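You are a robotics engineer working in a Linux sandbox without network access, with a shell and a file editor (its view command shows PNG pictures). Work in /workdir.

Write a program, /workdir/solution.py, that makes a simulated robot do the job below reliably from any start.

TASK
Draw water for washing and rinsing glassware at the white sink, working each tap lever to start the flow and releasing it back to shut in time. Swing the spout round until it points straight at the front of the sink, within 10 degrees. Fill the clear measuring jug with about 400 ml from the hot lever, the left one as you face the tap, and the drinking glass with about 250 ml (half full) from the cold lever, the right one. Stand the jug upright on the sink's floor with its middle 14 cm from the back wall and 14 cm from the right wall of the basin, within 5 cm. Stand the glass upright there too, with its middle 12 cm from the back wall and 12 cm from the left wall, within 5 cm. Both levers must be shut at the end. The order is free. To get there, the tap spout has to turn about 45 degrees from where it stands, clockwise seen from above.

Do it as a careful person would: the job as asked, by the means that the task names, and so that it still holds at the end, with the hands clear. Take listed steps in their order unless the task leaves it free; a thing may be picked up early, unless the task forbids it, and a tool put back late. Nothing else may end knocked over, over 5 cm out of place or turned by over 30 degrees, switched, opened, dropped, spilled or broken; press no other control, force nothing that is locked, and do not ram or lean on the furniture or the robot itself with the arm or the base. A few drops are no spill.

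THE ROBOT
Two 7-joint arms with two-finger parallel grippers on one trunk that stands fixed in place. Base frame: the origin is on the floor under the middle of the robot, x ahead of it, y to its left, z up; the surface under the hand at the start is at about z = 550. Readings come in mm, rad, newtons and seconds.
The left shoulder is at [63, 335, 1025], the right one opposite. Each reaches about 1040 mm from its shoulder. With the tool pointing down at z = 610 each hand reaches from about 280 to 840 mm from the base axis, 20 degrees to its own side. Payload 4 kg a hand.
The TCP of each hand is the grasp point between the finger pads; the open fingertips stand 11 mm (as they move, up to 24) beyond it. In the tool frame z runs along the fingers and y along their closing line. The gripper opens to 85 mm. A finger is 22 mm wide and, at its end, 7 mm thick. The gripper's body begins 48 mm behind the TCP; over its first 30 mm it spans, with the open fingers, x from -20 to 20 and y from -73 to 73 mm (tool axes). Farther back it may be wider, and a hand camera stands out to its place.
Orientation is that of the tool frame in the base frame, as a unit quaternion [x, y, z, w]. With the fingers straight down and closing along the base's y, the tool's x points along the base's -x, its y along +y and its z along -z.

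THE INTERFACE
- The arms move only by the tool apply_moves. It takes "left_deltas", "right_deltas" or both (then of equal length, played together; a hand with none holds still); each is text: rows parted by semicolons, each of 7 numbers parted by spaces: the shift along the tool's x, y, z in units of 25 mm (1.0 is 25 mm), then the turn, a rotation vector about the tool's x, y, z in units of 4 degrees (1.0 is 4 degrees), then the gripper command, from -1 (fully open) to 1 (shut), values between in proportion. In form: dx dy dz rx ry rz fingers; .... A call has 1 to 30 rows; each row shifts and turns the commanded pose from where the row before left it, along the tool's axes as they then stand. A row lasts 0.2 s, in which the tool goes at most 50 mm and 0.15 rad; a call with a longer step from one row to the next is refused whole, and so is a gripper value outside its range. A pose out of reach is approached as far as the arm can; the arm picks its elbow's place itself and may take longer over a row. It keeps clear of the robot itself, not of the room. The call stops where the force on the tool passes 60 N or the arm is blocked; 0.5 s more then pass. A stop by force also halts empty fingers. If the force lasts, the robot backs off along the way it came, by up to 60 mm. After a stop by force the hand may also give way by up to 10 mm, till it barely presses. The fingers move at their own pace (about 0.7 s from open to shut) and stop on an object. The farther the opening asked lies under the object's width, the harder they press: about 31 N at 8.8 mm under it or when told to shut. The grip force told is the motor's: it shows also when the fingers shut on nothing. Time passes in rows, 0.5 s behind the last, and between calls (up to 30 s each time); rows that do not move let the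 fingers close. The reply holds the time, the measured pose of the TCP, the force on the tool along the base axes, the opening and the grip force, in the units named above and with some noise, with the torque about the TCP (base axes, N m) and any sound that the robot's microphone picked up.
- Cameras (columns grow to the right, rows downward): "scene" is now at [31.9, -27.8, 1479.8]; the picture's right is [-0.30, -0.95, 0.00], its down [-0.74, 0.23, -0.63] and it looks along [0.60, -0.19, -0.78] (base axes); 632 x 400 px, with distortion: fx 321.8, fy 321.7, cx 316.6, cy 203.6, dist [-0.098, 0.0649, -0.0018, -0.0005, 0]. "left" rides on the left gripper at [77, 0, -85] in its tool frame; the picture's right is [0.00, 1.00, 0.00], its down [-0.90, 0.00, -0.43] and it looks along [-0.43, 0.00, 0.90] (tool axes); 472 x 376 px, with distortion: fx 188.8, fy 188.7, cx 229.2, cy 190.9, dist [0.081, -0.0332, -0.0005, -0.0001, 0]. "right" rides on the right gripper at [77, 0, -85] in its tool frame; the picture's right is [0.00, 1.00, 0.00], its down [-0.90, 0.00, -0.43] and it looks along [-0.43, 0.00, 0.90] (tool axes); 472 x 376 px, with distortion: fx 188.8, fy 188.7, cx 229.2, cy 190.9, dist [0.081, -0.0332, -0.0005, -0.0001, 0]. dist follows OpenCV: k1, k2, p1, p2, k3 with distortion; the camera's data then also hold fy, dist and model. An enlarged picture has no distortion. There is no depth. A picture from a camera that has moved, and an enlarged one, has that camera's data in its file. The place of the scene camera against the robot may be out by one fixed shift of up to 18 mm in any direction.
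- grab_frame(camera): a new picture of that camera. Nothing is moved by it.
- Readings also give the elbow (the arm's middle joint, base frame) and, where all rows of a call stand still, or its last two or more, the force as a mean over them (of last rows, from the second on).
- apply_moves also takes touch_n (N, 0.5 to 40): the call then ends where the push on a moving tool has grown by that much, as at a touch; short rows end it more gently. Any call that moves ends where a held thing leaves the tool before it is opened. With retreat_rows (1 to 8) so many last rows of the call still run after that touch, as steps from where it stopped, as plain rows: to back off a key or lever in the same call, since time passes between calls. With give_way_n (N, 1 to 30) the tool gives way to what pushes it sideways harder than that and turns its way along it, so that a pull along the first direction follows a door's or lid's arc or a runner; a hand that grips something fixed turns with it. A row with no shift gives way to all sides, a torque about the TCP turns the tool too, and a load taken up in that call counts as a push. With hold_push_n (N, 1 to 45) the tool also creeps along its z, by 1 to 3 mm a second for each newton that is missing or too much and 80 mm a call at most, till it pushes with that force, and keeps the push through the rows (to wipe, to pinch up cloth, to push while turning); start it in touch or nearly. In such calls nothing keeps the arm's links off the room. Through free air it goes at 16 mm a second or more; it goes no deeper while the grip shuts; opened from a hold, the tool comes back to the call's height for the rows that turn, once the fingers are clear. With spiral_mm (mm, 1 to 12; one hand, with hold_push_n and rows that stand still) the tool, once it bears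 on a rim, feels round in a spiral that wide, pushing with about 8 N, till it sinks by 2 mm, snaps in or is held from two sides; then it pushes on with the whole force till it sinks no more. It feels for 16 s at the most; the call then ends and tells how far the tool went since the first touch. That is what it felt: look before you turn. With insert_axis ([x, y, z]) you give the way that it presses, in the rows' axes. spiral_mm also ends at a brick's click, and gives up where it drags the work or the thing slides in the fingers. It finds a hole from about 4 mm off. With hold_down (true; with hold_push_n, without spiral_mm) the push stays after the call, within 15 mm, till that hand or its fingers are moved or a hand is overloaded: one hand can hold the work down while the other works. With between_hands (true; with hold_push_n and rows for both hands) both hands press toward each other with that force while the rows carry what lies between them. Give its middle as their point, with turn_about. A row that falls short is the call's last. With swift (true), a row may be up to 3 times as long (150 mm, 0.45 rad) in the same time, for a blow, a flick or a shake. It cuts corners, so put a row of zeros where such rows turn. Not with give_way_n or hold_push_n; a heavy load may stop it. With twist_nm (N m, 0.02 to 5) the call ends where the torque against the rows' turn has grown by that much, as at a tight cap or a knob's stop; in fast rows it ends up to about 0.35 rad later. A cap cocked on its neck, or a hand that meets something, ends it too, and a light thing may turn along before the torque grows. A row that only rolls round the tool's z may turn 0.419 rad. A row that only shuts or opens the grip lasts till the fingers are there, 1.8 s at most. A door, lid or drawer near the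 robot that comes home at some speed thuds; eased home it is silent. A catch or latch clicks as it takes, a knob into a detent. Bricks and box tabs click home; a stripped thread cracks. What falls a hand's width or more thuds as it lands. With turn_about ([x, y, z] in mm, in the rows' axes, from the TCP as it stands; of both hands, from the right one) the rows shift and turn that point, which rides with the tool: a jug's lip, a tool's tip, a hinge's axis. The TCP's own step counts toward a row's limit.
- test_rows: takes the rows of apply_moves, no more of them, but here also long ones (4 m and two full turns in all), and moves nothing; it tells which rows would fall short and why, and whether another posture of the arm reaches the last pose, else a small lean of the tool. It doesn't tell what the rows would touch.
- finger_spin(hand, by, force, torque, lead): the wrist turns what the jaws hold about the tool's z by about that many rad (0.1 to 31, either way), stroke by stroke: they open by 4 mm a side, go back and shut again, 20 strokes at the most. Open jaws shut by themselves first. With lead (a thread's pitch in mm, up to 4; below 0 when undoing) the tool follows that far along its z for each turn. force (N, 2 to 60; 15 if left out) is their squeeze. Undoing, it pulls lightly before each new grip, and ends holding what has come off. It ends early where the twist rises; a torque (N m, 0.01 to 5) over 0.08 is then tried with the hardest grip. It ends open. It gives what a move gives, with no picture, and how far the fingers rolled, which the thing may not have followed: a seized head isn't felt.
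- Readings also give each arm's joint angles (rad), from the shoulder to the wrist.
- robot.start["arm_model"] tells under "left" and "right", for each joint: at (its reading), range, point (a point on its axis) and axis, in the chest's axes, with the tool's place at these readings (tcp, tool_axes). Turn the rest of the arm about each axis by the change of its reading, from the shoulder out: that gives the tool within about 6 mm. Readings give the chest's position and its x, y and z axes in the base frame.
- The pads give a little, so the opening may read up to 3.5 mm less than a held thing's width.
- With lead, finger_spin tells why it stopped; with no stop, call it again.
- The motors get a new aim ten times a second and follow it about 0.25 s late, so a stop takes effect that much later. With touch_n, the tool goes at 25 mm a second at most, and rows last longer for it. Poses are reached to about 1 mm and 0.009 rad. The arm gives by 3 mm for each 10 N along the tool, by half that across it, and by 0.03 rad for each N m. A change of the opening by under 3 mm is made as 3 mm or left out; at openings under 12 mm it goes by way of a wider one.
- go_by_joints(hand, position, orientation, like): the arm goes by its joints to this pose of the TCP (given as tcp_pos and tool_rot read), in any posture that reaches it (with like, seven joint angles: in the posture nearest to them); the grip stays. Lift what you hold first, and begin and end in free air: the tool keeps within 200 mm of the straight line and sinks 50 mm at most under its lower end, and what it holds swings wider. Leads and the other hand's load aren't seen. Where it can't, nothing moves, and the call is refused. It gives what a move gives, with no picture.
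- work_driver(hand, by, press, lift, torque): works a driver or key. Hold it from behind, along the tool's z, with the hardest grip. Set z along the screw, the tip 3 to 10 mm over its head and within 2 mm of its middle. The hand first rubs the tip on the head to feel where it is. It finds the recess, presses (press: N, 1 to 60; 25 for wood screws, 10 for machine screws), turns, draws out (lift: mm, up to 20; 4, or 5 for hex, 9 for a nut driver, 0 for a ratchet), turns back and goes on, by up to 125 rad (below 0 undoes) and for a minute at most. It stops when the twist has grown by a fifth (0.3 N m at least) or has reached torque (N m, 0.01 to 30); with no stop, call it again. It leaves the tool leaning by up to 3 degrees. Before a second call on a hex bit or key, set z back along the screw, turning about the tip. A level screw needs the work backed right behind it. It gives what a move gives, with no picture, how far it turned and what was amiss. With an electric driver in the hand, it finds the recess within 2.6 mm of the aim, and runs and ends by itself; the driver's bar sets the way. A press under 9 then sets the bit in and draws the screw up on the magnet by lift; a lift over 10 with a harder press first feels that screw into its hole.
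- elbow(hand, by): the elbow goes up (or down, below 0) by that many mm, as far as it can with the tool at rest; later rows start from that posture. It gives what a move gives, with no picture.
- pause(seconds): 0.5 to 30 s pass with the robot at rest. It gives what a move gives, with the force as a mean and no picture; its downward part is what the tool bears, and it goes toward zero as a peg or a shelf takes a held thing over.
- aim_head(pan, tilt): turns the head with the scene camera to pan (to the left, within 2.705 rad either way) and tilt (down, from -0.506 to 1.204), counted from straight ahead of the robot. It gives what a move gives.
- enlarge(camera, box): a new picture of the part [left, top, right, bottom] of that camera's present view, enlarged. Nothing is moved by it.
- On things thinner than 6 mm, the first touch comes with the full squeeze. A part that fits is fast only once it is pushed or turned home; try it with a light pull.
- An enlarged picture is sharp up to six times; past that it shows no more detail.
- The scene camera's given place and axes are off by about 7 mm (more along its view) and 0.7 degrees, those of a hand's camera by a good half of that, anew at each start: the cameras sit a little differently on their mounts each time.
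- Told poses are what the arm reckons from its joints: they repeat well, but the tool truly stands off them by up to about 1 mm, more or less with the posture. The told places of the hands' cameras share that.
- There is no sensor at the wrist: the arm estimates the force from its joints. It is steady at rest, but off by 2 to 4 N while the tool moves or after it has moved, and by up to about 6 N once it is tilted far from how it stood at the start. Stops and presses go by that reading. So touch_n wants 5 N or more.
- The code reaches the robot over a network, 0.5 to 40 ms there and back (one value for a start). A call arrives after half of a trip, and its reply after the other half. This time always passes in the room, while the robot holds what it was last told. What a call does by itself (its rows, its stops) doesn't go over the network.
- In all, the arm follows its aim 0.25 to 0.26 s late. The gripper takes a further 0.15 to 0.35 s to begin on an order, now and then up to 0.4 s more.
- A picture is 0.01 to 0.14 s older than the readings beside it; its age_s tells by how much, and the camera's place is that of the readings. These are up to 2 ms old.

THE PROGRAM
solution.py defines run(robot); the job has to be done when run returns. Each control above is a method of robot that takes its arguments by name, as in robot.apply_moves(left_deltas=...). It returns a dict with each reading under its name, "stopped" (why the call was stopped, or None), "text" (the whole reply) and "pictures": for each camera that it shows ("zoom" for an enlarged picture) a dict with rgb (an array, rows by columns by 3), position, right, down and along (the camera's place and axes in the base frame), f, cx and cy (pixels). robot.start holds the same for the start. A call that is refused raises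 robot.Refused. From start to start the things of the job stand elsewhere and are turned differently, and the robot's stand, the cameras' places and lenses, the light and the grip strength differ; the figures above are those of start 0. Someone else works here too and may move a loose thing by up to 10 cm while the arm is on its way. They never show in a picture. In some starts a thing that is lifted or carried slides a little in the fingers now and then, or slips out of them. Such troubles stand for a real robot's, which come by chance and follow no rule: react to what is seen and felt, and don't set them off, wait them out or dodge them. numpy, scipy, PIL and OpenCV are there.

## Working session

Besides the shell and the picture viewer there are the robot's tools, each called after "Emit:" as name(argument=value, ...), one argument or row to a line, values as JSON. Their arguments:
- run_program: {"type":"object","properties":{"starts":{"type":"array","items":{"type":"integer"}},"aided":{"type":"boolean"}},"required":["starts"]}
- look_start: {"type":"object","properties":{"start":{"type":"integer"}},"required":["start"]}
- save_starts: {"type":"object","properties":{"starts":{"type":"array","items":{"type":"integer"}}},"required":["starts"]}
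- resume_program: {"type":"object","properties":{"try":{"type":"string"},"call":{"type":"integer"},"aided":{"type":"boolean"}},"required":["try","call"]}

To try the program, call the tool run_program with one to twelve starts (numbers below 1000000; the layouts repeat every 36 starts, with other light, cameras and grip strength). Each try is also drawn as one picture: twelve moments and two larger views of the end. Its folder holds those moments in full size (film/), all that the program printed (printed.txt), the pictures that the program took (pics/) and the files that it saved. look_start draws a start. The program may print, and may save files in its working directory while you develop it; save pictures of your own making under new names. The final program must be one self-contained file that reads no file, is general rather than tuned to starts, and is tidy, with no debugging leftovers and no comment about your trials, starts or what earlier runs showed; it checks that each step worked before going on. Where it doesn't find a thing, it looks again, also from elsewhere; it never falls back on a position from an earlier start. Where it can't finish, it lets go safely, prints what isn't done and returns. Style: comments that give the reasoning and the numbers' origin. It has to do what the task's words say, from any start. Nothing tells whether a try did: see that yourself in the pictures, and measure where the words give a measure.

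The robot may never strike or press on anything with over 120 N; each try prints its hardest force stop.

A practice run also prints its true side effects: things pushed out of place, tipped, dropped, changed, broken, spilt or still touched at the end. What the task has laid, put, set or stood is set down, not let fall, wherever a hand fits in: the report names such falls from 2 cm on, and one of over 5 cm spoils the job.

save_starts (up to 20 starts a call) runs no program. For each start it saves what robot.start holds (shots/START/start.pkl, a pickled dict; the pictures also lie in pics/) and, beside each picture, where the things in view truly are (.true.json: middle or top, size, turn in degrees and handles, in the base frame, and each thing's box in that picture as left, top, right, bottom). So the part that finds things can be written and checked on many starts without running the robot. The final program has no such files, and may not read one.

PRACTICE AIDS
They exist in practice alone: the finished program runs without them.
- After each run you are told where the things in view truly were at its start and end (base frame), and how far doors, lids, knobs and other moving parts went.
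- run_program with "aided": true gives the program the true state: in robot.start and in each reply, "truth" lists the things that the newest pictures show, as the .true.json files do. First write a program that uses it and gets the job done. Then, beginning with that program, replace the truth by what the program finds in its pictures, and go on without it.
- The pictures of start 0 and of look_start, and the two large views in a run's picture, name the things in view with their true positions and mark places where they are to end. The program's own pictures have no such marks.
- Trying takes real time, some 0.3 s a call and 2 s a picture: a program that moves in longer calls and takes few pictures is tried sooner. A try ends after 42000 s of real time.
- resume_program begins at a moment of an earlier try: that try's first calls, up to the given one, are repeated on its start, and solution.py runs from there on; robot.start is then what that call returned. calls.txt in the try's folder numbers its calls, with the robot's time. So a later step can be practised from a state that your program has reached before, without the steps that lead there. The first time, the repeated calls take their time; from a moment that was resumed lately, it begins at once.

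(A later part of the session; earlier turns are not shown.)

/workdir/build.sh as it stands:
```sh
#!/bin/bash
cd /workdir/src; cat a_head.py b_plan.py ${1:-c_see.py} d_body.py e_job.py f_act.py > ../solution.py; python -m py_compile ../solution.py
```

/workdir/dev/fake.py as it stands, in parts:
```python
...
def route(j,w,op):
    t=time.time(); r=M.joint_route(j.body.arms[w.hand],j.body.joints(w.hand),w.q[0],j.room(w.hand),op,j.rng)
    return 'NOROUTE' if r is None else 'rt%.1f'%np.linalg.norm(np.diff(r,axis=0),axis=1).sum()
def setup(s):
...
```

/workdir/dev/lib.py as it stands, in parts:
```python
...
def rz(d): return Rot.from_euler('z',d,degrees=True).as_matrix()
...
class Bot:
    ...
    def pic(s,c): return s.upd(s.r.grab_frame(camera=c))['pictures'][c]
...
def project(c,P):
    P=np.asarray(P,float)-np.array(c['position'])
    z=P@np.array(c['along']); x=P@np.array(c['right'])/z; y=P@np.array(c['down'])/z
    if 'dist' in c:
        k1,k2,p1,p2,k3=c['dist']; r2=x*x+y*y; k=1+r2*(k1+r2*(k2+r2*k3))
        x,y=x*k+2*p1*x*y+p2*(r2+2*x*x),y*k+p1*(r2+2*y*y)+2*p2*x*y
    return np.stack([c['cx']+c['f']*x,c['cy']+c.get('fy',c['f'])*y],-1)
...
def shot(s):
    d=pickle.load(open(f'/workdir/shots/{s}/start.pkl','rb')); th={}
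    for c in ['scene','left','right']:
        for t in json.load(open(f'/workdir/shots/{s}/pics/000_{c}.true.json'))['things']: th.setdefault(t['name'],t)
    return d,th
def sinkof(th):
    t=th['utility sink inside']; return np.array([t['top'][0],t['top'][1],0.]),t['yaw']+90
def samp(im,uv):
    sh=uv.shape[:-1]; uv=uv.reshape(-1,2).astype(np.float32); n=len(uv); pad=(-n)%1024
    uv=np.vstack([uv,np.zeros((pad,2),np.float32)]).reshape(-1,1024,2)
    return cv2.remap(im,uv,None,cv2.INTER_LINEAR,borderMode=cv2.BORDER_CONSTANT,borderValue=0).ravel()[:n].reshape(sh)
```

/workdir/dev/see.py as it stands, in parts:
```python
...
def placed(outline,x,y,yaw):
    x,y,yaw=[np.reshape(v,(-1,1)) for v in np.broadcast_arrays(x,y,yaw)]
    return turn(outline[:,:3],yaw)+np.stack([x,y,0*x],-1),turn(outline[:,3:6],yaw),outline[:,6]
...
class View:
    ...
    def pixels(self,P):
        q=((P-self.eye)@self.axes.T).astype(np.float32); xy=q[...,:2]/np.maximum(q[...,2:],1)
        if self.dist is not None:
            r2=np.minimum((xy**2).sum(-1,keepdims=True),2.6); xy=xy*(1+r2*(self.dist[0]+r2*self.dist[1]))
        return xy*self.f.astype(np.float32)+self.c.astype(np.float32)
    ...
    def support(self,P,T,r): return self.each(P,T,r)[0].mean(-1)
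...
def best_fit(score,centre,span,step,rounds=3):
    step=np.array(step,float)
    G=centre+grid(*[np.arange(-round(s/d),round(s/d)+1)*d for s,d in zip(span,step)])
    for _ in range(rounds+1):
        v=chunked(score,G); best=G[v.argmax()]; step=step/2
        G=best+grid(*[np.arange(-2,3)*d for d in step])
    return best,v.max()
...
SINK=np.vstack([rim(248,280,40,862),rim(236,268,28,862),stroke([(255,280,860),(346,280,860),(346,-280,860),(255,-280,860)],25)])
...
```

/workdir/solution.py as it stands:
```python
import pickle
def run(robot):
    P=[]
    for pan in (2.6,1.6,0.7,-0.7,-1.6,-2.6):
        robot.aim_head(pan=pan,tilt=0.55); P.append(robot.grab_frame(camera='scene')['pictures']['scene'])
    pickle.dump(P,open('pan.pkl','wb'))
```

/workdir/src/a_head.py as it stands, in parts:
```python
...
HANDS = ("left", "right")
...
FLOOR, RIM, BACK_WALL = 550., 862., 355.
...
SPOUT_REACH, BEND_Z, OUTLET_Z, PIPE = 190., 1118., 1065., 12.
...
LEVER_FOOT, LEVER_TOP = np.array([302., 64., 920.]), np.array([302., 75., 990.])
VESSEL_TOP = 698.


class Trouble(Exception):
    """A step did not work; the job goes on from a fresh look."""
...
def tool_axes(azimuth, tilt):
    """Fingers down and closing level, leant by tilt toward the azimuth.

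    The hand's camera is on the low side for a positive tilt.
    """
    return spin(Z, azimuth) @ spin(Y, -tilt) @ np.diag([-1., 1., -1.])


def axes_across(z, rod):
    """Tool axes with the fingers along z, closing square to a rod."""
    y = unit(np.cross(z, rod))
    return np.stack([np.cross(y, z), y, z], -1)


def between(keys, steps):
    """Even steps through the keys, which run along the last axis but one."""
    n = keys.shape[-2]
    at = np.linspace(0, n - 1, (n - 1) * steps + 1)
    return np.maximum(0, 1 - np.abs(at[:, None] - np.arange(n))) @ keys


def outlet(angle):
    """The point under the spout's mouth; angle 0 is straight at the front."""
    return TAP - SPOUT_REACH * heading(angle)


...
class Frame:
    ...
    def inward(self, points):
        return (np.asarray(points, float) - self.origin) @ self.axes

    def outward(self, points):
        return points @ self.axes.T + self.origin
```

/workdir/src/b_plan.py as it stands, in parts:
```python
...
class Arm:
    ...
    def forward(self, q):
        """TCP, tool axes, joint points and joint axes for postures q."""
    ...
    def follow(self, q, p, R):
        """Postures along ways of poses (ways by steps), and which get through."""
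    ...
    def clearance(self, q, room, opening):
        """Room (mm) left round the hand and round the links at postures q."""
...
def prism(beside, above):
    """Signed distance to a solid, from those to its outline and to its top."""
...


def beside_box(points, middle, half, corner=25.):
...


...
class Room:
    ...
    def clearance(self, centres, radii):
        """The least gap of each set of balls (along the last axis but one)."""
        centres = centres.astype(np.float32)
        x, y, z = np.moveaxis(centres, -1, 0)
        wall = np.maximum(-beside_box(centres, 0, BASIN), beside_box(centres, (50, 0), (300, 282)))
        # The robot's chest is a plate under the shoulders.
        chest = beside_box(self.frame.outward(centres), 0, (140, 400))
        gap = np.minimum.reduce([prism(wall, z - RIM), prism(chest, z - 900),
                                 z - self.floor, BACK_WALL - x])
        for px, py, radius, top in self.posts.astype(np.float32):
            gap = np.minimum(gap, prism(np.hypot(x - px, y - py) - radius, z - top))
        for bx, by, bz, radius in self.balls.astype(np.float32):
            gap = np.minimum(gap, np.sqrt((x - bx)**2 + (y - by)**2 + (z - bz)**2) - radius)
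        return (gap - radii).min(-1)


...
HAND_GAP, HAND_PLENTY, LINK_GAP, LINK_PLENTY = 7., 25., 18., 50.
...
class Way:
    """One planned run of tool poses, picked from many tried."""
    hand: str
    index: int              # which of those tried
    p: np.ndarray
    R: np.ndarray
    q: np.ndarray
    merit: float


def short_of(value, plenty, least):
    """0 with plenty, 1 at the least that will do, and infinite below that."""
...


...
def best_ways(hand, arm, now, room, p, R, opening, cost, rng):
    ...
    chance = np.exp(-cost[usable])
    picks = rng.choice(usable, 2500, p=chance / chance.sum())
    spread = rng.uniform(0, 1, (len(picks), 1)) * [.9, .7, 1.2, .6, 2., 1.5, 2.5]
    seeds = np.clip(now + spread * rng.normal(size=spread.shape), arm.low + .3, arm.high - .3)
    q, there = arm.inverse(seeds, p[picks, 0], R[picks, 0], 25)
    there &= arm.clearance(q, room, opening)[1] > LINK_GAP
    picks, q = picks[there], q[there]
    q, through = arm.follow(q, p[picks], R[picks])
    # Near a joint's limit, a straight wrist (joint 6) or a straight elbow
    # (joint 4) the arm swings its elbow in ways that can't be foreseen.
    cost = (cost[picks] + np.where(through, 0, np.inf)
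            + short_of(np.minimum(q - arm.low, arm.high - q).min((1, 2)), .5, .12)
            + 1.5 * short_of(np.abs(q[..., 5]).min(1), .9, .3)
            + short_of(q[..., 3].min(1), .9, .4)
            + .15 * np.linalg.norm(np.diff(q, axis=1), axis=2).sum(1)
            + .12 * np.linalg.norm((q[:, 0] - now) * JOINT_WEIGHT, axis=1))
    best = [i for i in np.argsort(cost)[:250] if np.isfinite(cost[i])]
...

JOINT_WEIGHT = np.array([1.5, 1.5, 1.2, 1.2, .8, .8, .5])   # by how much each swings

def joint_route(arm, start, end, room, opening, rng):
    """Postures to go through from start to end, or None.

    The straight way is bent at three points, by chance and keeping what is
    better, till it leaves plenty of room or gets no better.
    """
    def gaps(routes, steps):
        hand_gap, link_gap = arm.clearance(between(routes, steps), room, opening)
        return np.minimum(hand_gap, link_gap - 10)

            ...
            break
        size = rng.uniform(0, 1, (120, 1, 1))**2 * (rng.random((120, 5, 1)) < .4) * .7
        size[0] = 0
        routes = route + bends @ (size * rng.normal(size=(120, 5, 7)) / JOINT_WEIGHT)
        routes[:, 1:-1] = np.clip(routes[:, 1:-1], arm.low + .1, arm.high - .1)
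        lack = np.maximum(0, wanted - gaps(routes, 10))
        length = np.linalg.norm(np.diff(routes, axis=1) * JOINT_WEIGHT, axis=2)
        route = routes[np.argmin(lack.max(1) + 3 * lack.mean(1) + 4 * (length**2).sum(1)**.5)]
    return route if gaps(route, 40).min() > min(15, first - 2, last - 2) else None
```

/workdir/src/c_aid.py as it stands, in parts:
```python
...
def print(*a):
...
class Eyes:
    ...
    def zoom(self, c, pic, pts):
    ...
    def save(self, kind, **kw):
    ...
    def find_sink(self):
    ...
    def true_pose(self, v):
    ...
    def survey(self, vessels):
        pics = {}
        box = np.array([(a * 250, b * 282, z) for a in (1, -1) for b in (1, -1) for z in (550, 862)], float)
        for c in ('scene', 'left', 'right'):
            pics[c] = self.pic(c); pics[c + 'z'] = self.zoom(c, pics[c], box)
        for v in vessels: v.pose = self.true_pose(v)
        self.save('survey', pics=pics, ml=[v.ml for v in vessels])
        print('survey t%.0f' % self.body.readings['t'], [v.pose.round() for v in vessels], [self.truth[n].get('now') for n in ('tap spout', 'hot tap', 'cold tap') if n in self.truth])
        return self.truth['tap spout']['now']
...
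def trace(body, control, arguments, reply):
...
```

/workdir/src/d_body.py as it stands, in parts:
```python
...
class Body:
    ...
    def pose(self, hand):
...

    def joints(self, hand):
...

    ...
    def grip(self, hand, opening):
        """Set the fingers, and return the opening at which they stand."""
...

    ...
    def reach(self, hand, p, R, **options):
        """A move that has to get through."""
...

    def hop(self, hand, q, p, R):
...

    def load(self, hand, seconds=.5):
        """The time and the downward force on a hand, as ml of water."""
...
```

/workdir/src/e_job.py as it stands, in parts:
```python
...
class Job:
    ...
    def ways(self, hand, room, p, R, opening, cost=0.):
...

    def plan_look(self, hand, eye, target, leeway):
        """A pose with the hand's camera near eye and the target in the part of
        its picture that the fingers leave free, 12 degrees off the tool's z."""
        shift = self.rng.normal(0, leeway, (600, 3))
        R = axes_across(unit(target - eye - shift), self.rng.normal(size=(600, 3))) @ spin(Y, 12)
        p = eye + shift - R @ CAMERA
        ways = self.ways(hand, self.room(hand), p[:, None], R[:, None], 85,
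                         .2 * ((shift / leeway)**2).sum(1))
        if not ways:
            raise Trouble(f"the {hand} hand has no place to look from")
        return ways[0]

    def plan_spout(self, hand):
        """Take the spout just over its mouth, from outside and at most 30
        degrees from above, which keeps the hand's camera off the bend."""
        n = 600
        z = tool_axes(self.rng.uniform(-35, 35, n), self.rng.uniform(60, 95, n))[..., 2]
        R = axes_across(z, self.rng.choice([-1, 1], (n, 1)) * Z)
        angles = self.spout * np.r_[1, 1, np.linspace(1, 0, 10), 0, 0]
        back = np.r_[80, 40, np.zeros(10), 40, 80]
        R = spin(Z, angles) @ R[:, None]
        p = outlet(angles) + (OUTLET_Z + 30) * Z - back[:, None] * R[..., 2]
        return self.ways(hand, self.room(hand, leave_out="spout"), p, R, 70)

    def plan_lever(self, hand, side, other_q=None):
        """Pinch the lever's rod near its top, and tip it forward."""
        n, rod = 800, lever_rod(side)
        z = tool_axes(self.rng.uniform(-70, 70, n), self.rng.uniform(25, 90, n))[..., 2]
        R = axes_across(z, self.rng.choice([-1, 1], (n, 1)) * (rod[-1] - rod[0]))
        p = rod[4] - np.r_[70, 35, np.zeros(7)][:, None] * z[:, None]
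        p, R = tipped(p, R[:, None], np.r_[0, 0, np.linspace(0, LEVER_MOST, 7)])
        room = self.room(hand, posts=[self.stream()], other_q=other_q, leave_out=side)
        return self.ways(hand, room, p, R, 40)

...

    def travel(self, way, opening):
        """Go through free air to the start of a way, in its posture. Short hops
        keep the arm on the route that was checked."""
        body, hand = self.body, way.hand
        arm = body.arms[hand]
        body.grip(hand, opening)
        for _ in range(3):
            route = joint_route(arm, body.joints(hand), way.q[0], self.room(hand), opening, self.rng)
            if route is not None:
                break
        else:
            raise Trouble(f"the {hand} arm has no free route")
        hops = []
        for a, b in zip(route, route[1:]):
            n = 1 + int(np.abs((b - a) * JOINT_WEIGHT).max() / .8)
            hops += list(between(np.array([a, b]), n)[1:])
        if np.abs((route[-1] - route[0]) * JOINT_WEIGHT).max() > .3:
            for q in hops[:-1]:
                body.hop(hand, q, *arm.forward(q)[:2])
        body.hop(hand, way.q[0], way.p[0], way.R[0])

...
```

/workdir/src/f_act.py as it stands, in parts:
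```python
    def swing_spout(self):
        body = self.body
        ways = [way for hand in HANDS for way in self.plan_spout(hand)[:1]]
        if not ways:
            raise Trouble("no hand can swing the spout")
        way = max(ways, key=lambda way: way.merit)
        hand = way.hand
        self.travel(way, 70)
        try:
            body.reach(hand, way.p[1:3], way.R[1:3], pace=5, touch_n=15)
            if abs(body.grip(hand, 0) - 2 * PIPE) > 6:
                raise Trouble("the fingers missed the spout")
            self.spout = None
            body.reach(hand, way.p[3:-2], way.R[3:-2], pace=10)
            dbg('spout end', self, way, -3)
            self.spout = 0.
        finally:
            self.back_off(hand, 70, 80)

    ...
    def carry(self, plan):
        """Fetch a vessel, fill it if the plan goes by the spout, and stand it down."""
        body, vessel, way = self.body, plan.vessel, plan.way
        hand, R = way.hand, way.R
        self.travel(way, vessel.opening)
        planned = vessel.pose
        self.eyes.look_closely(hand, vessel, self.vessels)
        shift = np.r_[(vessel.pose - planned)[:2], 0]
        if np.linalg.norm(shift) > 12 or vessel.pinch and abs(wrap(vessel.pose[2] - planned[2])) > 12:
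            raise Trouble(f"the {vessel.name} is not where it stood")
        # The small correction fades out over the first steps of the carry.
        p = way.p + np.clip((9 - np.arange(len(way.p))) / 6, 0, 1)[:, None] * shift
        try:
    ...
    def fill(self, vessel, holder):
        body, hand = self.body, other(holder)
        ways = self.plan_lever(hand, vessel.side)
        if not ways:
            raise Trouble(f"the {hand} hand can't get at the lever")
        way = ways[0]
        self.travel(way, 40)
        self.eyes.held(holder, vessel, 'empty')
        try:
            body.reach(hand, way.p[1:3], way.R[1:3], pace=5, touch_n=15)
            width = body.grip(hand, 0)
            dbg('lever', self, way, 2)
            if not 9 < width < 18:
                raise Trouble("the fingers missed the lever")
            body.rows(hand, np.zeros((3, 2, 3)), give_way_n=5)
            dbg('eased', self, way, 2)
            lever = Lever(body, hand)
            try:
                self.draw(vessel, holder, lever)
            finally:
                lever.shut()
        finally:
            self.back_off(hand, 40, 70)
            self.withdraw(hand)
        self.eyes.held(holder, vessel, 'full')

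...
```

View /tmp/m.png

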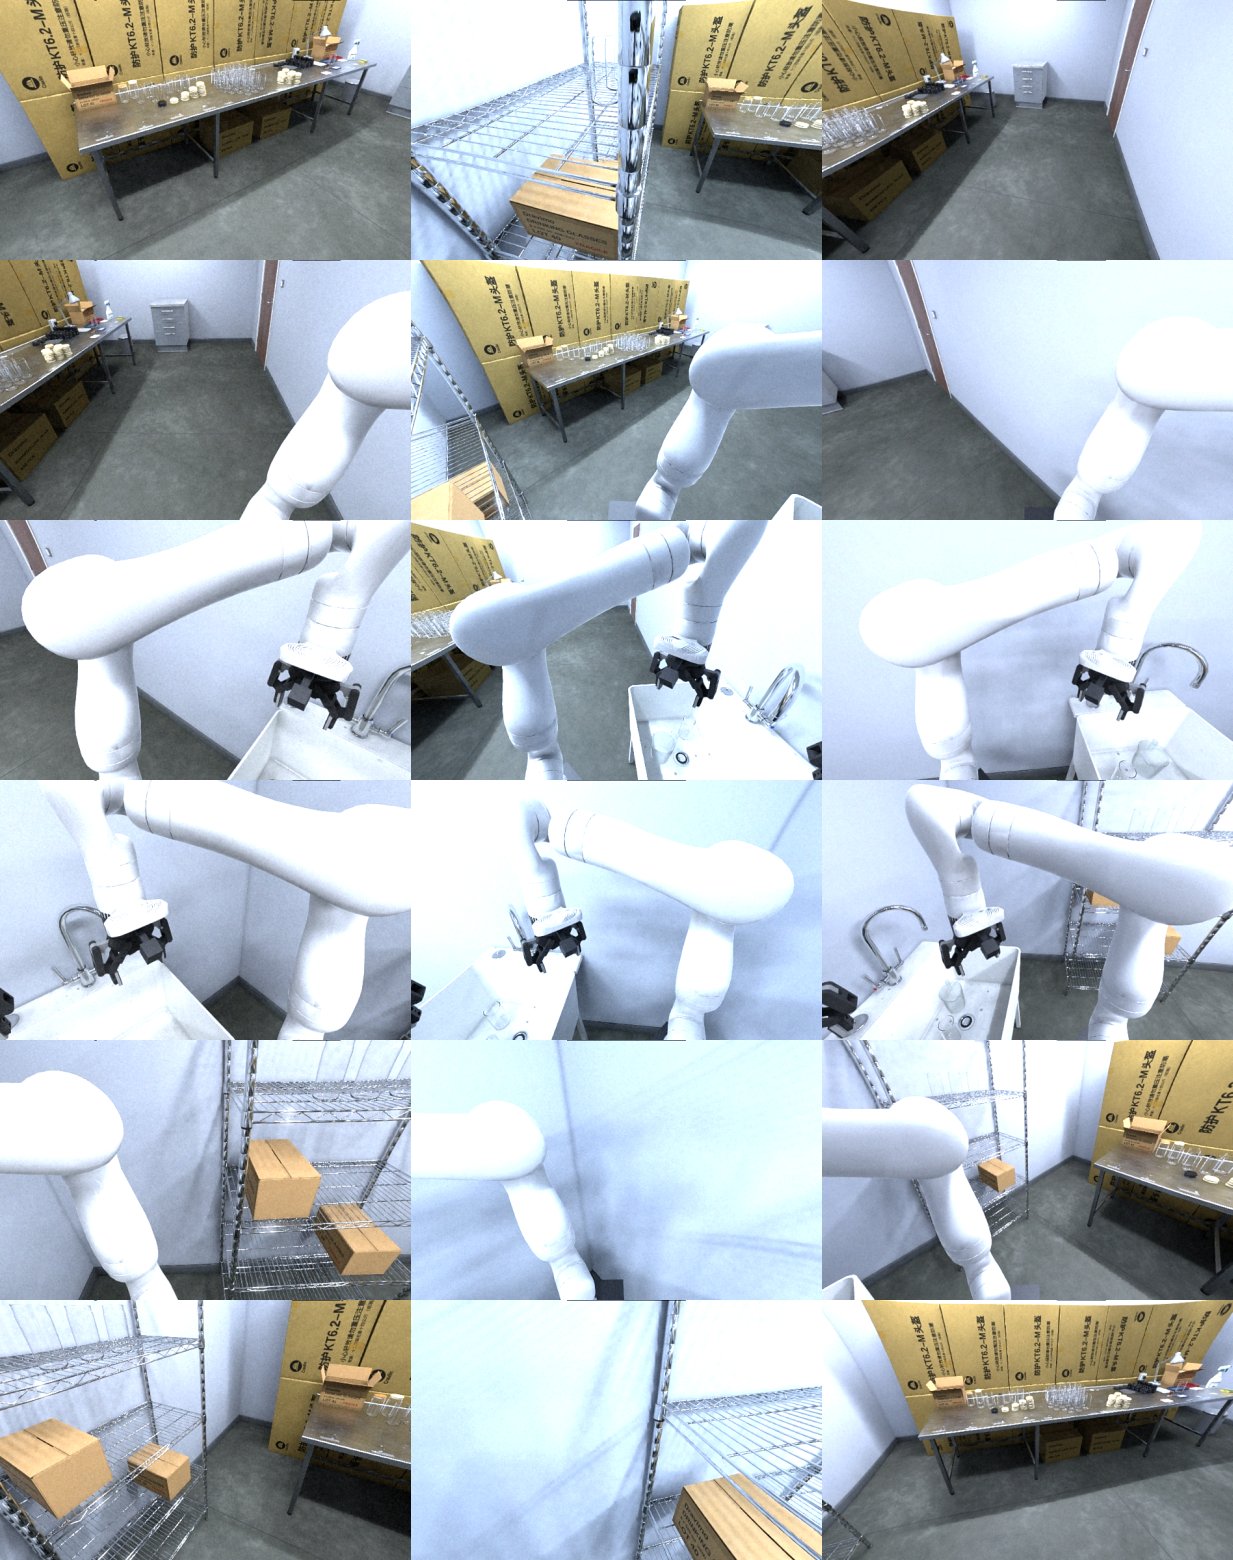

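```bash
cd /workdir; python - <<'E'
import sys; sys.path.insert(0,'dev')
from lib import *
# floor-plane maps in the sink frame
out=[]
for s,idx in((0,(3,4,5)),(16,(3,4))):
    P=pickle.load(open(f'runs/012_start{s}/pan.pkl','rb')); O,yaw=sinkof(shot(s)[1])
    for i in idx:
        U,V=np.meshgrid(np.arange(600,-2000,-5.),np.arange(0,-1500,-5.),indexing='ij')
        X=np.stack([U,V,0*U],-1)@rz(yaw).T+O; c=P[i]; uv=project(c,X); d=X-c['position']; d/=np.linalg.norm(d,axis=-1,keepdims=True)
        uv[d@c['along']<.55]=-9
        im=np.stack([samp(np.ascontiguousarray(c['rgb'][...,k]),uv) for k in(2,1,0)],-1); im=cv2.convertScaleAbs(im,alpha=2.2)
        for u in range(400,-2000,-200): cv2.putText(im,str(u),(0,(600-u)//5+4),0,.35,(0,255,255)); im[(600-u)//5,30::6]=(0,0,255)
        for v in range(-200,-1500,-200): cv2.putText(im,str(v),(-v//5-18,10),0,.3,(0,255,255)); im[::6,-v//5]=(0,0,255)
        out.append(im)
cv2.imwrite('/tmp/m.png',cv2.resize(np.hstack(out[:2]+out[3:]),None,fx=1.4,fy=1.4))
E
```

```text
(no output)
```

View /tmp/m.png

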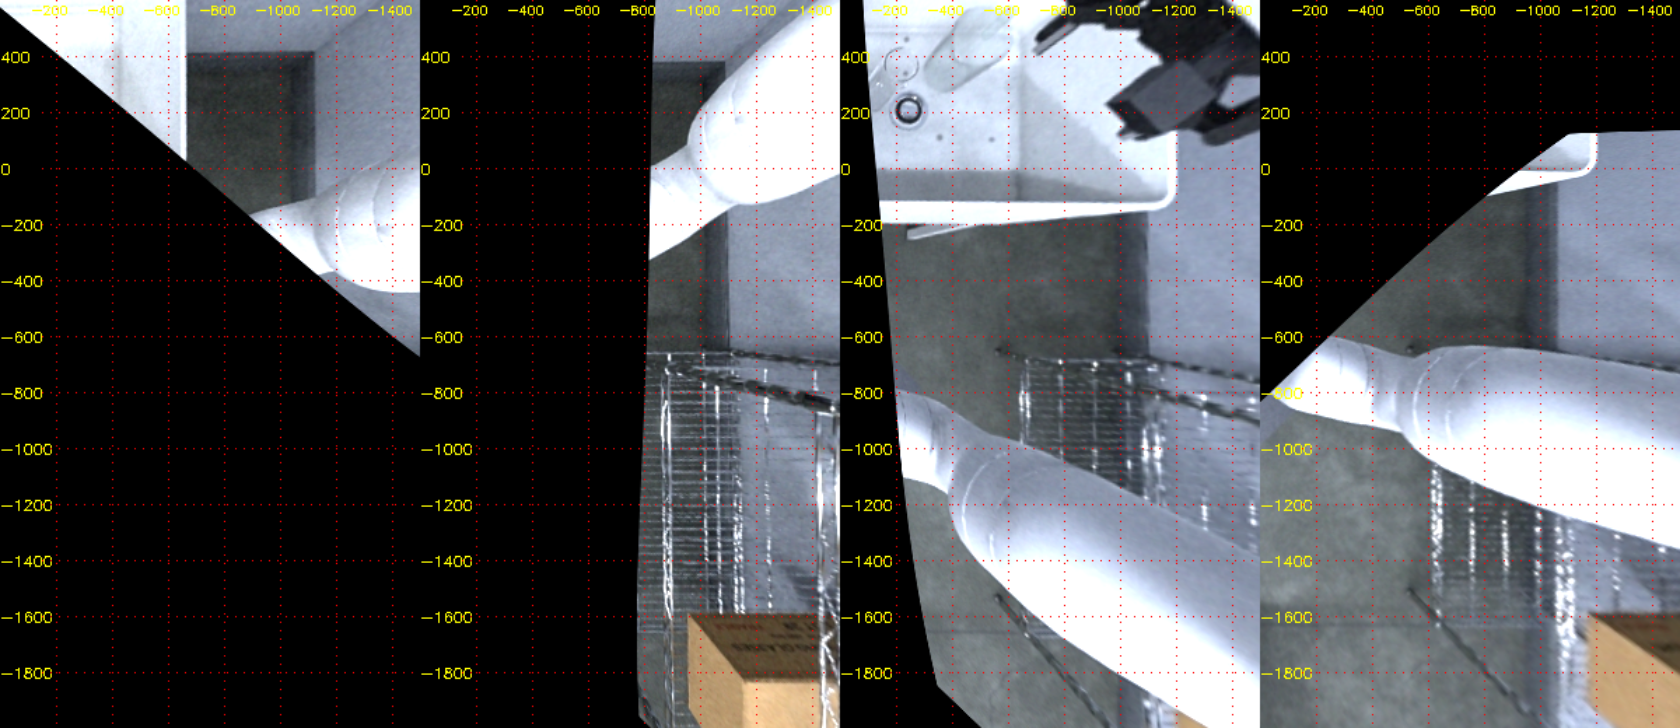

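```bash
cd /workdir; python - <<'E'
import pickle,numpy as np
st,T=pickle.load(open('runs/011_start0/trace.pkl','rb'))
for c,a,r in T[-4:]: print(c,[ (t['name'],t.get('now')) for t in r.get('truth',[])])
print(T[-1][2].keys())
f='src/b_plan.py'; s=open(f).read()
s=s.replace("""        # The robot's chest is a plate under the shoulders.
        chest = beside_box(self.frame.outward(centres), 0, (140, 400))
        gap = np.minimum.reduce([prism(wall, z - RIM), prism(chest, z - 900),
                                 z - self.floor, BACK_WALL - x])
""","""        # The robot's chest is a plate under the shoulders, and the arms stay
        # out of the unseen space behind it.
        from_base = self.frame.outward(centres)
        chest = beside_box(from_base, 0, (140, 400))
        gap = np.minimum.reduce([prism(wall, z - RIM), z - self.floor, BACK_WALL - x,
                                 y - SIDE_WALL, prism(x - SHELF[0], y - SHELF[1]),
                                 prism(chest, z - 900), from_base[..., 0] + 170])
""")
a=s.index("    # Near a joint's limit"); b=s.index("JOINT_WEIGHT = ")
s=s[:a]+'''    cost = (cost[picks] + np.where(through, 0, np.inf) + awkwardness(arm, q)
            + .12 * np.linalg.norm((q[:, 0] - now) * JOINT_WEIGHT, axis=1))
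    best = [i for i in np.argsort(cost)[:250] if np.isfinite(cost[i])]
    if not best:
        return []
    hand_gap, link_gap = arm.clearance(q[best], room, opening)
    cost[best] += (2 * short_of(link_gap.min(1), LINK_PLENTY, LINK_GAP)
                   + np.where(hand_gap.min(1) > HAND_GAP - 2, 0, np.inf))
    return [Way(hand, picks[i], p[picks[i]], R[picks[i]], q[i], opening, room, -cost[i])
            for i in sorted(best, key=lambda i: cost[i]) if np.isfinite(cost[i])]


def awkwardness(arm, q):
    """The cost of runs of postures. Near a joint's limit, a straight wrist
    (joint 6) or a straight elbow (joint 4), and with the elbow low, the arm
    swings its elbow in ways that can't be foreseen."""
    elbow_z = arm.forward(q[:, ::3])[2][..., 3, 2]
    return (short_of(np.minimum(q - arm.low, arm.high - q).min((1, 2)), .6, .2)
            + 1.5 * short_of(np.abs(q[..., 5]).min(1), .9, .35)
            + short_of(q[..., 3].min(1), .9, .4)
            + short_of(elbow_z.min(1), 1200, 1050)
            + .15 * np.linalg.norm(np.diff(q, axis=1), axis=2).sum(1))


'''+s[b:]
s=s.replace("    q: np.ndarray\n    merit","    q: np.ndarray\n    opening: float\n    room: Room\n    merit")
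open(f,'w').write(s)
f='src/a_head.py'; s=open(f).read()
s=s.replace("VESSEL_TOP = 698.\n","VESSEL_TOP = 698.\n# The room's wall on the right, and the nearest corner of the shelves before it.\nSIDE_WALL, SHELF = -970., (-615., -515.)\n")
open(f,'w').write(s)
f='src/e_job.py'; s=open(f).read()
a=s.index("    def plan_spout"); b=s.index("    def plan_lever")
s=s[:a]+'''    def plan_spout(self, hand):
        """Take the spout just over its mouth, from outside and at most 30
        degrees from above, which keeps the hand's camera off the bend. The
        pipe can turn between the fingers, so the hand need not face it squarely."""
        n, share = 800, np.r_[1, 1, np.linspace(1, 0, 10), 0, 0]
        skew = self.rng.uniform(-30, 30, (n, 2))
        azimuth = share * (self.spout + skew[:, :1]) + (1 - share) * skew[:, 1:]
        z = tool_axes(azimuth, self.rng.uniform(60, 95, (n, 1)))[..., 2]
        R = axes_across(z, self.rng.choice([-1, 1], (n, 1, 1)) * Z)
        back = np.r_[80, 40, np.zeros(10), 40, 80]
        # The last 0.8 degrees make up for the pipe's play between the fingers.
        angles = share * self.spout - (1 - share) * .8 * np.sign(self.spout)
        p = outlet(angles) + (OUTLET_Z + 30) * Z - back[:, None] * z
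        return self.ways(hand, self.room(hand, leave_out="spout"), p, R, 70,
                         .1 * ((skew / 30)**2).sum(1))

'''+s[b:]
a=s.index("    def travel"); 
s=s[:a]+'''    def travel(self, way):
        """Go through free air to the start of a way, in its posture.

        Short hops keep the arm on the route that was checked. The arm may take
        a posture other than the one asked, so the rest is checked again then.
        """
        body, hand = self.body, way.hand
        arm, room = body.arms[hand], self.room(hand)
        if np.abs(body.joints(hand) - way.q[0]).max() < .1:
            return body.reach(hand, way.p[0], way.R[0])
        body.grip(hand, way.opening)
        for _ in range(4):
            hops = joint_route(arm, body.joints(hand), way.q[0], room, way.opening, self.rng)
            if hops is None:
                continue
            for q in hops[:-1]:
                body.hop(hand, q, *arm.forward(q)[:2])
                if np.abs(body.joints(hand) - q).max() > .15:
                    break
            else:
                body.hop(hand, way.q[0], way.p[0], way.R[0])
                break
        else:
            raise Trouble(f"the {hand} arm has no free route")
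        q, through = arm.follow(body.joints(hand)[None], way.p[None], way.R[None])
        dbg('travel dq %.2f j6 %.2f gap %.0f' % (np.abs(q[0, 0] - way.q[0]).max(), np.abs(q[..., 5]).min(), arm.clearance(q, way.room, way.opening)[1].min()), self, way, 0)
        if len(way.p) > 1 and not (through[0] and np.abs(q[..., 5]).min() > .3
                                   and arm.clearance(q, way.room, way.opening)[1].min() > 10):
            raise Trouble(f"the {hand} arm took a posture that won't do")

    def withdraw(self, hand):
        way = self.lookout[hand]
        if np.linalg.norm(self.body.pose(hand)[0] - way.p[0]) > 5:
            self.travel(way)

'''
s=s.replace("""        if np.abs(body.joints(hand) - way.q[0]).max() < .1:
            return body.reach(hand, way.p[0], way.R[0])
        body.grip(hand, way.opening)
""","""        body.grip(hand, way.opening)
""")
s=s.replace("self.ways(hand, self.room(hand), p[:, None], R[:, None], 85,","self.ways(hand, self.room(hand), p[:, None], R[:, None], 40,")
open(f,'w').write(s)
f='src/b_plan.py'; s=open(f).read()
s=s.replace('"""Postures to go through from start to end, or None.','"""Postures to hop through from start to end, or None.')
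s=s.replace("""    return route if gaps(route, 40).min() > min(15, first - 2, last - 2) else None
""","""    if gaps(route, 40).min() < min(15, first - 2, last - 2):
        return None
    if attempt == 0:
        route = route[[0, -1]]
    return [q for a, b in zip(route, route[1:]) for q in
            between(np.array([a, b]), 1 + int(np.abs((b - a) * JOINT_WEIGHT).max() / .7))[1:]]
""")
open(f,'w').write(s)
f='src/f_act.py'; s=open(f).read()
s=s.replace("self.travel(way, 70)","self.travel(way)").replace("self.travel(way, vessel.opening)","self.travel(way)").replace("self.travel(way, 40)","self.travel(way)")
s=s.replace("            self.spout = None\n","            body.grip(hand, 2 * PIPE + 5)\n            self.spout = None\n")
open(f,'w').write(s)
f='dev/fake.py'; s=open(f).read()
s=s.replace("'rt%.1f'%np.linalg.norm(np.diff(r,axis=0),axis=1).sum()","'h%d'%len(r)")
open(f,'w').write(s)
E
export OMP_NUM_THREADS=1; (python dev/fake.py $(seq 0 17) > /tmp/a.txt 2>&1 &  python dev/fake.py $(seq 18 35) > /tmp/b.txt 2>&1; wait); cat /tmp/a.txt /tmp/b.txt | python -c "
import sys,re
for blk in re.split(r'\n(?=\d)',sys.stdin.read()):
    print(re.sub(r' +',' ',re.sub(r'(lim|trav|tilt) [\d.]+|\n|to \[.*?\]|fill|^(\d+ \d+s).*\|',lambda m:m.group(2) or '',blk)).replace('j6 ',''))"
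```

```text
apply_moves [('tap spout', 44.9), ('measuring jug', None), ('utility sink inside', None), ('drinking glass', None), ('cold tap', 0.0), ('hot tap', 0.0)]
apply_moves [('tap spout', 0.3), ('measuring jug', None), ('utility sink inside', None), ('drinking glass', None), ('cold tap', 0.0), ('hot tap', 0.0), ('plug', None)]
apply_moves [('tap spout', 0.4), ('measuring jug', None), ('utility sink inside', None), ('drinking glass', None), ('hot tap', 0.0), ('cold tap', 0.0), ('plug', None)]
apply_moves [('tap spout', 0.4), ('measuring jug', None), ('utility sink inside', None), ('drinking glass', None), ('cold tap', 0.0), ('hot tap', 0.0)]
dict_keys(['stopped', 'text', 't', 'left_tcp_pos', 'left_tool_rot', 'left_wrist_force', 'left_moment', 'left_width', 'left_finger_force', 'left_joint angles', 'left_elbow', 'right_tcp_pos', 'right_tool_rot', 'right_wrist_force', 'right_moment', 'right_width', 'right_finger_force', 'right_joint angles', 'right_elbow', "right joints allow a turn about the tool's z of", 'chest position', 'chest axes', 'head pan, tilt', 'stops so far', 'truth'])
0 10s spout r m1.9 0.58 h2 glass l m2.1 0.91 h5 lever r m0.8 1.12 h3 jug r m3.4 0.80 h4 lever l m0.8 0.91 h4
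1 11s spout l m1.0 1.37 h7 glass l m2.2 0.68 h4 lever r m0.7 1.20 h3 jug r m3.0 0.92 h3 lever l m0.9 0.99 h8
2 11s spout l m0.6 1.01 h4 glass l m3.0 0.78 h4 lever r m1.0 0.75 h9 jug r m2.2 0.86 h5 lever l m0.7 0.89 h4
3 10s spout l m1.2 1.54 h8 glass l m2.2 0.76 h5 lever r m0.7 0.90 h4 jug r m2.5 0.86 h4 lever l m1.1 0.67 h4
4 10s spout l m1.1 1.55 h7 glass l m2.2 0.86 h8 lever r m0.8 1.06 h3 jug r m3.0 0.93 h4 lever l m0.8 0.98 h4
5 17s spout l m1.2 1.36 h8 shift jug l m2.9 0.79 h3 glass l m2.7 0.85 h6 lever r m0.6 1.11 h3 jug r m2.0 0.83 h4 lever l m0.7 0.86 h3
6 10s spout l m0.6 1.02 h4 glass l m2.5 0.88 h4 lever r m0.8 0.98 h7 jug r m2.4 0.82 h4 lever l m0.6 1.10 h3
7 11s spout l m1.1 1.57 h7 glass l m4.1 0.67 h8 lever r m0.8 0.83 h3 jug r m2.0 0.83 h4 lever l m0.7 1.10 h5
8 10s spout l m1.4 1.62 h8 glass l m2.2 0.95 h5 lever r m0.8 0.90 h3 jug r m2.3 0.84 h4 lever l m0.8 1.11 h8
9 10s spout l m1.4 1.62 h8 glass l m4.5 0.62 h8 lever r m0.8 0.83 h3 jug r m1.7 0.83 h4 lever l m0.9 0.84 h4
10 11s spout l m1.5 1.63 h8 glass l m3.1 0.72 h7 lever r m0.8 1.01 h3 jug r m2.1 0.92 h4 lever l m0.8 0.96 h4
11 19s spout l m1.1 1.56 h7 shift jug r m1.4 0.78 h9 glass l m2.4 0.65 h6 lever r m0.9 0.78 h3 jug r m2.1 0.78 h4 lever l m0.8 0.96 h4
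12 10s spout r m1.1 0.81 h2 glass l m3.3 0.61 h6 lever r m0.7 1.10 h4 jug r m1.8 0.77 h4 lever l m1.0 0.78 h3
13 19s spout l m1.1 1.57 h7 shift jug l m1.6 0.74 h7 glass l m1.8 0.95 h7 lever r m0.7 0.82 h3 jug r m2.7 0.79 h5 lever l m0.8 0.85 h6
14 10s spout r m0.6 1.02 h4 glass l m2.1 0.83 h5 lever r m1.0 1.18 h4 jug r m2.4 0.85 h4 lever l m0.7 0.88 h4
15 11s spout l m0.8 1.22 h9 glass l m2.1 0.73 h4 lever r m0.8 0.84 h3 jug r m2.7 0.82 h4 lever l m0.6 0.93 h3
16 18s spout r m0.5 1.25 h3 shift jug r m2.2 0.71 h4 glass l m1.8 0.90 h6 lever r m0.6 0.90 h4 jug r m2.2 0.82 h4 lever l m0.7 0.87 h6
17 10s spout l m0.6 1.02 h5 glass l m2.1 0.88 h4 lever r m0.8 0.97 h7 jug r m3.0 0.73 h5 lever l m0.6 1.13 h3
18 10s spout l m1.5 1.32 h7 glass l m4.1 0.97 h7 lever r m1.5 1.03 h3 jug r m2.1 0.77 h3 lever l m0.7 0.86 h4
19 18s spout l m0.9 1.43 h6 shift jug l m1.5 0.87 h4 glass l m2.6 0.86 h5 lever r m0.7 0.98 h3 jug r m2.3 0.83 h3 lever l m0.9 0.84 h3
20 18s spout l m1.5 1.63 h8 shift jug l m1.7 0.81 h7 glass l m2.0 1.09 h6 lever r m0.7 1.18 h3 jug r m2.9 0.80 h6 lever l m0.8 0.90 h6
21 10s spout l m0.9 1.37 h7 glass l m5.3 0.55 h6 lever r m0.6 0.92 h3 jug r m2.7 1.00 h6 lever l m0.6 1.02 h3
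22 17s spout l m1.3 1.55 h8 shift jug l m1.6 0.77 h7 glass l m5.3 0.80 h6 lever r m0.7 1.12 h3 jug r m3.9 0.64 h6 lever l m1.2 1.14 h4
23 10s spout l m1.2 1.54 h10 glass l m2.4 0.82 h5 lever r m0.6 1.06 h3 jug r m2.8 1.10 h6 lever l m0.7 0.98 h5
24 10s spout r m0.5 1.10 h3 glass l m2.5 0.78 h5 lever r m0.8 0.88 h4 jug r m2.6 0.76 h3 lever l m0.5 0.91 h4
25 17s spout l m1.0 1.44 h6 shift jug r m2.5 1.04 h7 glass l m2.1 0.78 h5 lever r m0.6 1.01 h3 jug r m2.2 0.96 h7 lever l m0.7 0.99 h3
26 11s spout l m1.3 1.53 h9 glass l m4.3 0.81 h8 lever r m0.7 1.04 h3 jug r m2.0 0.78 h4 lever l m0.9 0.82 h4
27 11s spout l m1.6 1.66 h9 glass l m2.3 0.74 h5 lever r m0.7 1.20 h3 jug r m2.3 0.98 h5 lever l m0.7 0.99 h4
28 10s spout l m0.9 1.40 h10 glass l m3.0 0.73 h5 lever r m0.7 1.20 h3 jug r m2.8 0.79 h6 lever l m0.7 1.00 h8
29 11s spout l m0.7 1.18 h4 glass l m2.2 1.06 h5 lever r m0.7 0.97 h3 jug r m2.6 0.83 h7 lever l m0.7 1.11 h4
30 12s spout l m1.3 1.36 h8 glass l m3.1 0.86 h5 lever r m0.7 0.87 h3 jug r m4.1 0.54 h4 lever l m0.7 1.00 h8
31 11s spout l m1.2 1.50 h7 glass l m2.5 0.75 h4 lever r m0.7 1.03 h4 jug r m3.2 1.06 h8 lever l m0.8 0.85 h3
32 11s spout l m0.9 1.39 h5 glass l m4.2 0.59 h4 lever r m0.6 0.91 h3 jug r m1.9 0.84 h4 lever l m0.6 0.96 h3
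33 11s spout l m1.1 1.49 h5 glass l m3.0 0.76 h5 lever r m0.8 0.92 h3 jug r m2.4 1.00 h4 lever l m0.7 1.01 h3
34 18s spout l m0.7 1.24 h5 shift jug r m1.8 0.80 h3 glass l m2.4 0.83 h5 lever r m0.7 0.91 h3 jug r m2.5 0.73 h5 lever l m0.7 0.88 h4
35 9s spout r m1.3 0.81 h3 glass l m3.9 0.65 h4 lever r m0.8 1.03 h3 jug r m2.8 0.67 h4 lever l m0.9 0.99 h6
```

```bash
cd /workdir; cat > dev/level.py <<'E'
import sys; sys.path.insert(0,'/workdir/dev')
from lib import *
from see import *
def aligned(pic,O,yaw):
    v=View(pic); P,T,r=placed(SINK,O[0],O[1],yaw)
    g,q=best_fit(lambda G:v.support(P-(G@v.axes)[:,None],T,r),np.zeros(3),[24,24,32],[2,2,8]); v.eye=v.eye+g@v.axes
    rgb=cv2.GaussianBlur(pic['rgb'].astype(np.float32),(0,0),.8); v.blue=np.log((rgb[...,2]+rgb[...,1]+10)/(2*rgb[...,0]+10)); v.rgb=pic['rgb']
    return v
a=np.radians(np.arange(0,360,6)); ring=np.c_[np.cos(a),np.sin(a),0*a]
def level(vs,c,jug):
    def sc(G):
        C=np.c_[c+G[:,:2],550+G[:,2]][:,None]; r=G[:,3,None,None]
        return sum(np.clip(samp(v.blue,v.pixels(C+(r-2)*ring))-samp(v.blue,v.pixels(C+(r+2)*ring)),-.08,.08).mean(1) for v in vs)
    return best_fit(sc,np.array([0,0,70,50 if jug else 32.]),[6,6,64,2],[2,2,2,2])
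def crop(v,c,g):
    C=np.r_[c,620]; m=v.pixels(C[None])[0]; half=100*v.f[0]/((C-v.eye)@v.axes[2]); k=100/half
    M=np.array([[k,0,100-m[0]*k],[0,k,100-m[1]*k]]); im=cv2.warpAffine(v.rgb[...,::-1].copy(),M,(200,200),flags=cv2.INTER_CUBIC).astype(float)
    lo,hi=np.percentile(im,[1,99.5]); im=np.clip((im-lo)*255/(hi-lo+1),0,255).astype(np.uint8)
    for p in (v.pixels(np.r_[c+g[:2],550+g[2]]+g[3]*ring[::3])@M[:,:2].T+M[:,2]): cv2.circle(im,tuple((p+.5).astype(int)),0,(0,0,255),-1)
    return im
if __name__=='__main__':
  rows=[]
  for run in sys.argv[1:]:
    st,D=pickle.load(open(run+'/data.pkl','rb')); d=[d for d in D if d['kind']=='survey'][-1]; O,yaw=sinkof(d['truth'])
    vs=[aligned(d['pics'][c+'z'],O,yaw) for c in('scene','left','right')]; o=run; row=[]
    for n in('drinking glass','measuring jug'):
        t=d['truth'][n]; jug=n[0]=='m'; c=np.array(t['centre'][:2])-jug*15*rz(t['yaw'])[:2,0]
        g,q=level(vs,c,jug); o+=' %s %s %.2f'%(n[-5:],g,q); row+=[crop(v,c,g) for v in vs]
    print(o); rows.append(np.hstack(row))
  cv2.imwrite('/tmp/m.png',np.vstack(rows))
E
python dev/level.py runs/009_start3 runs/010_*
```

```text
runs/009_start3 glass [-5.25  0.   73.25 34.25] 0.08 g jug [ 2.5   5.5  50.5  51.25] 0.07
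runs/010_start0 glass [-2.75 -1.25 77.5  34.25] 0.10 g jug [-0.5  -0.25 64.25 51.25] 0.07
runs/010_start14 glass [-3.25 -0.75 73.5  33.75] 0.06 g jug [-1.75  0.75 58.   51.  ] 0.06
runs/010_start16 glass [-5.5  -6.75 85.75 33.25] 0.10 g jug [-5.75 -2.5  67.5  51.  ] 0.07
runs/010_start5 glass [-3.   -0.25 81.25 34.  ] 0.10 g jug [-1.5  1.  64.5 51.5] 0.08
```

View /tmp/m.png

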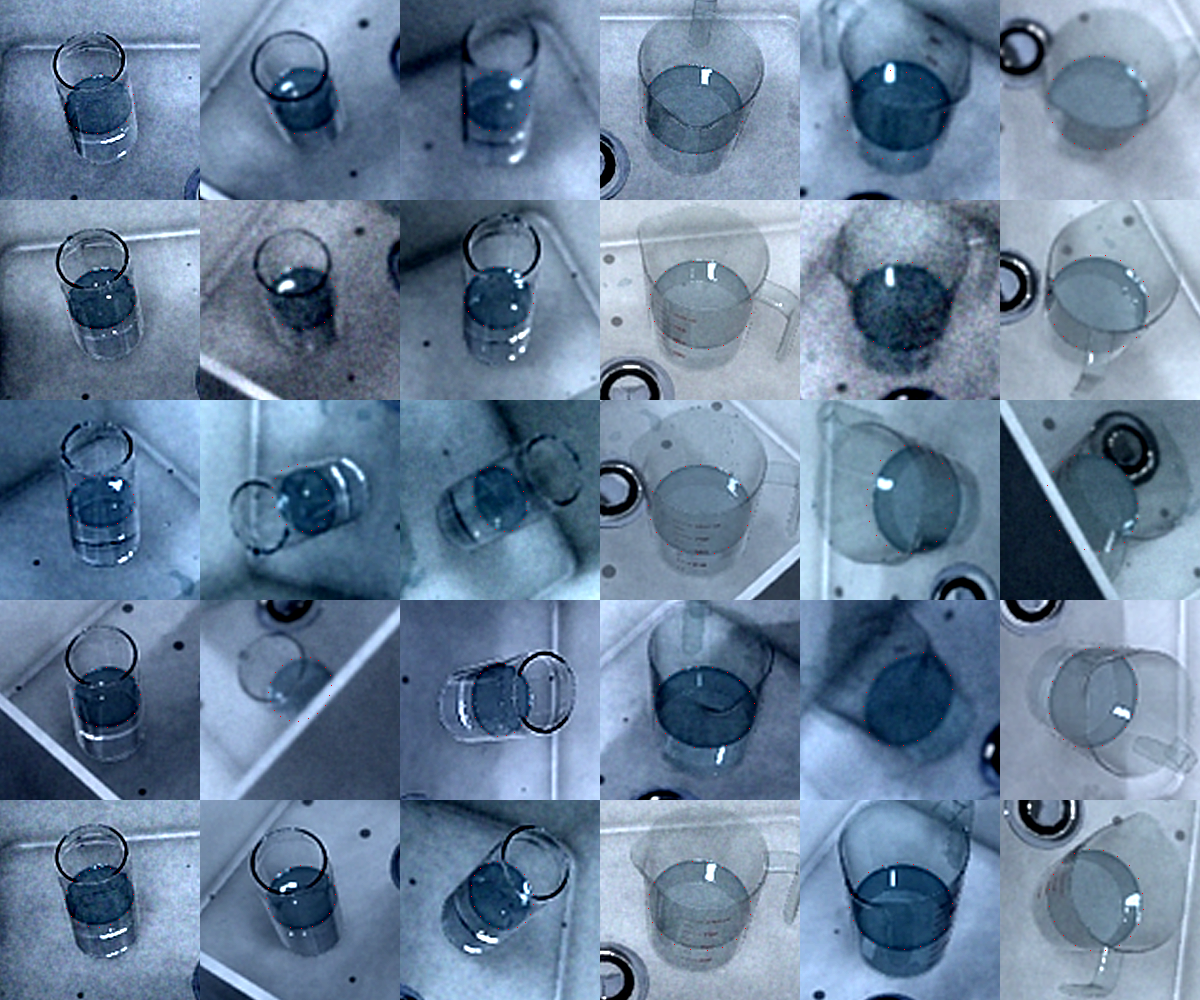

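```bash
cd /workdir; python - <<'E'
f='src/c_aid.py'; s=open(f).read()
s=s.replace("        for v in vessels: v.pose = self.true_pose(v)\n        self.save('survey'","        pics['tap'] = self.zoom('scene', pics['scene'], np.array([(a, b, z) for a in (90, 330) for b in (-200, 200) for z in (900, 1240)], float))\n        for v in vessels: v.pose = self.true_pose(v)\n        self.save('survey'")
open(f,'w').write(s)
E
./build.sh c_aid.py; cat >> solution.py <<'E'
def run(robot):
    j = Job(robot); body = j.body
    j.eyes.find_sink()
    for hand, side in zip(HANDS, (1, -1)):
        j.lookout[hand] = j.plan_look(hand, body.frame.inward([300, 300 * side, 1300]), 650 * Z, 30); j.withdraw(hand)
    j.eyes.survey(j.vessels)
E
```

```text
(no output)
```

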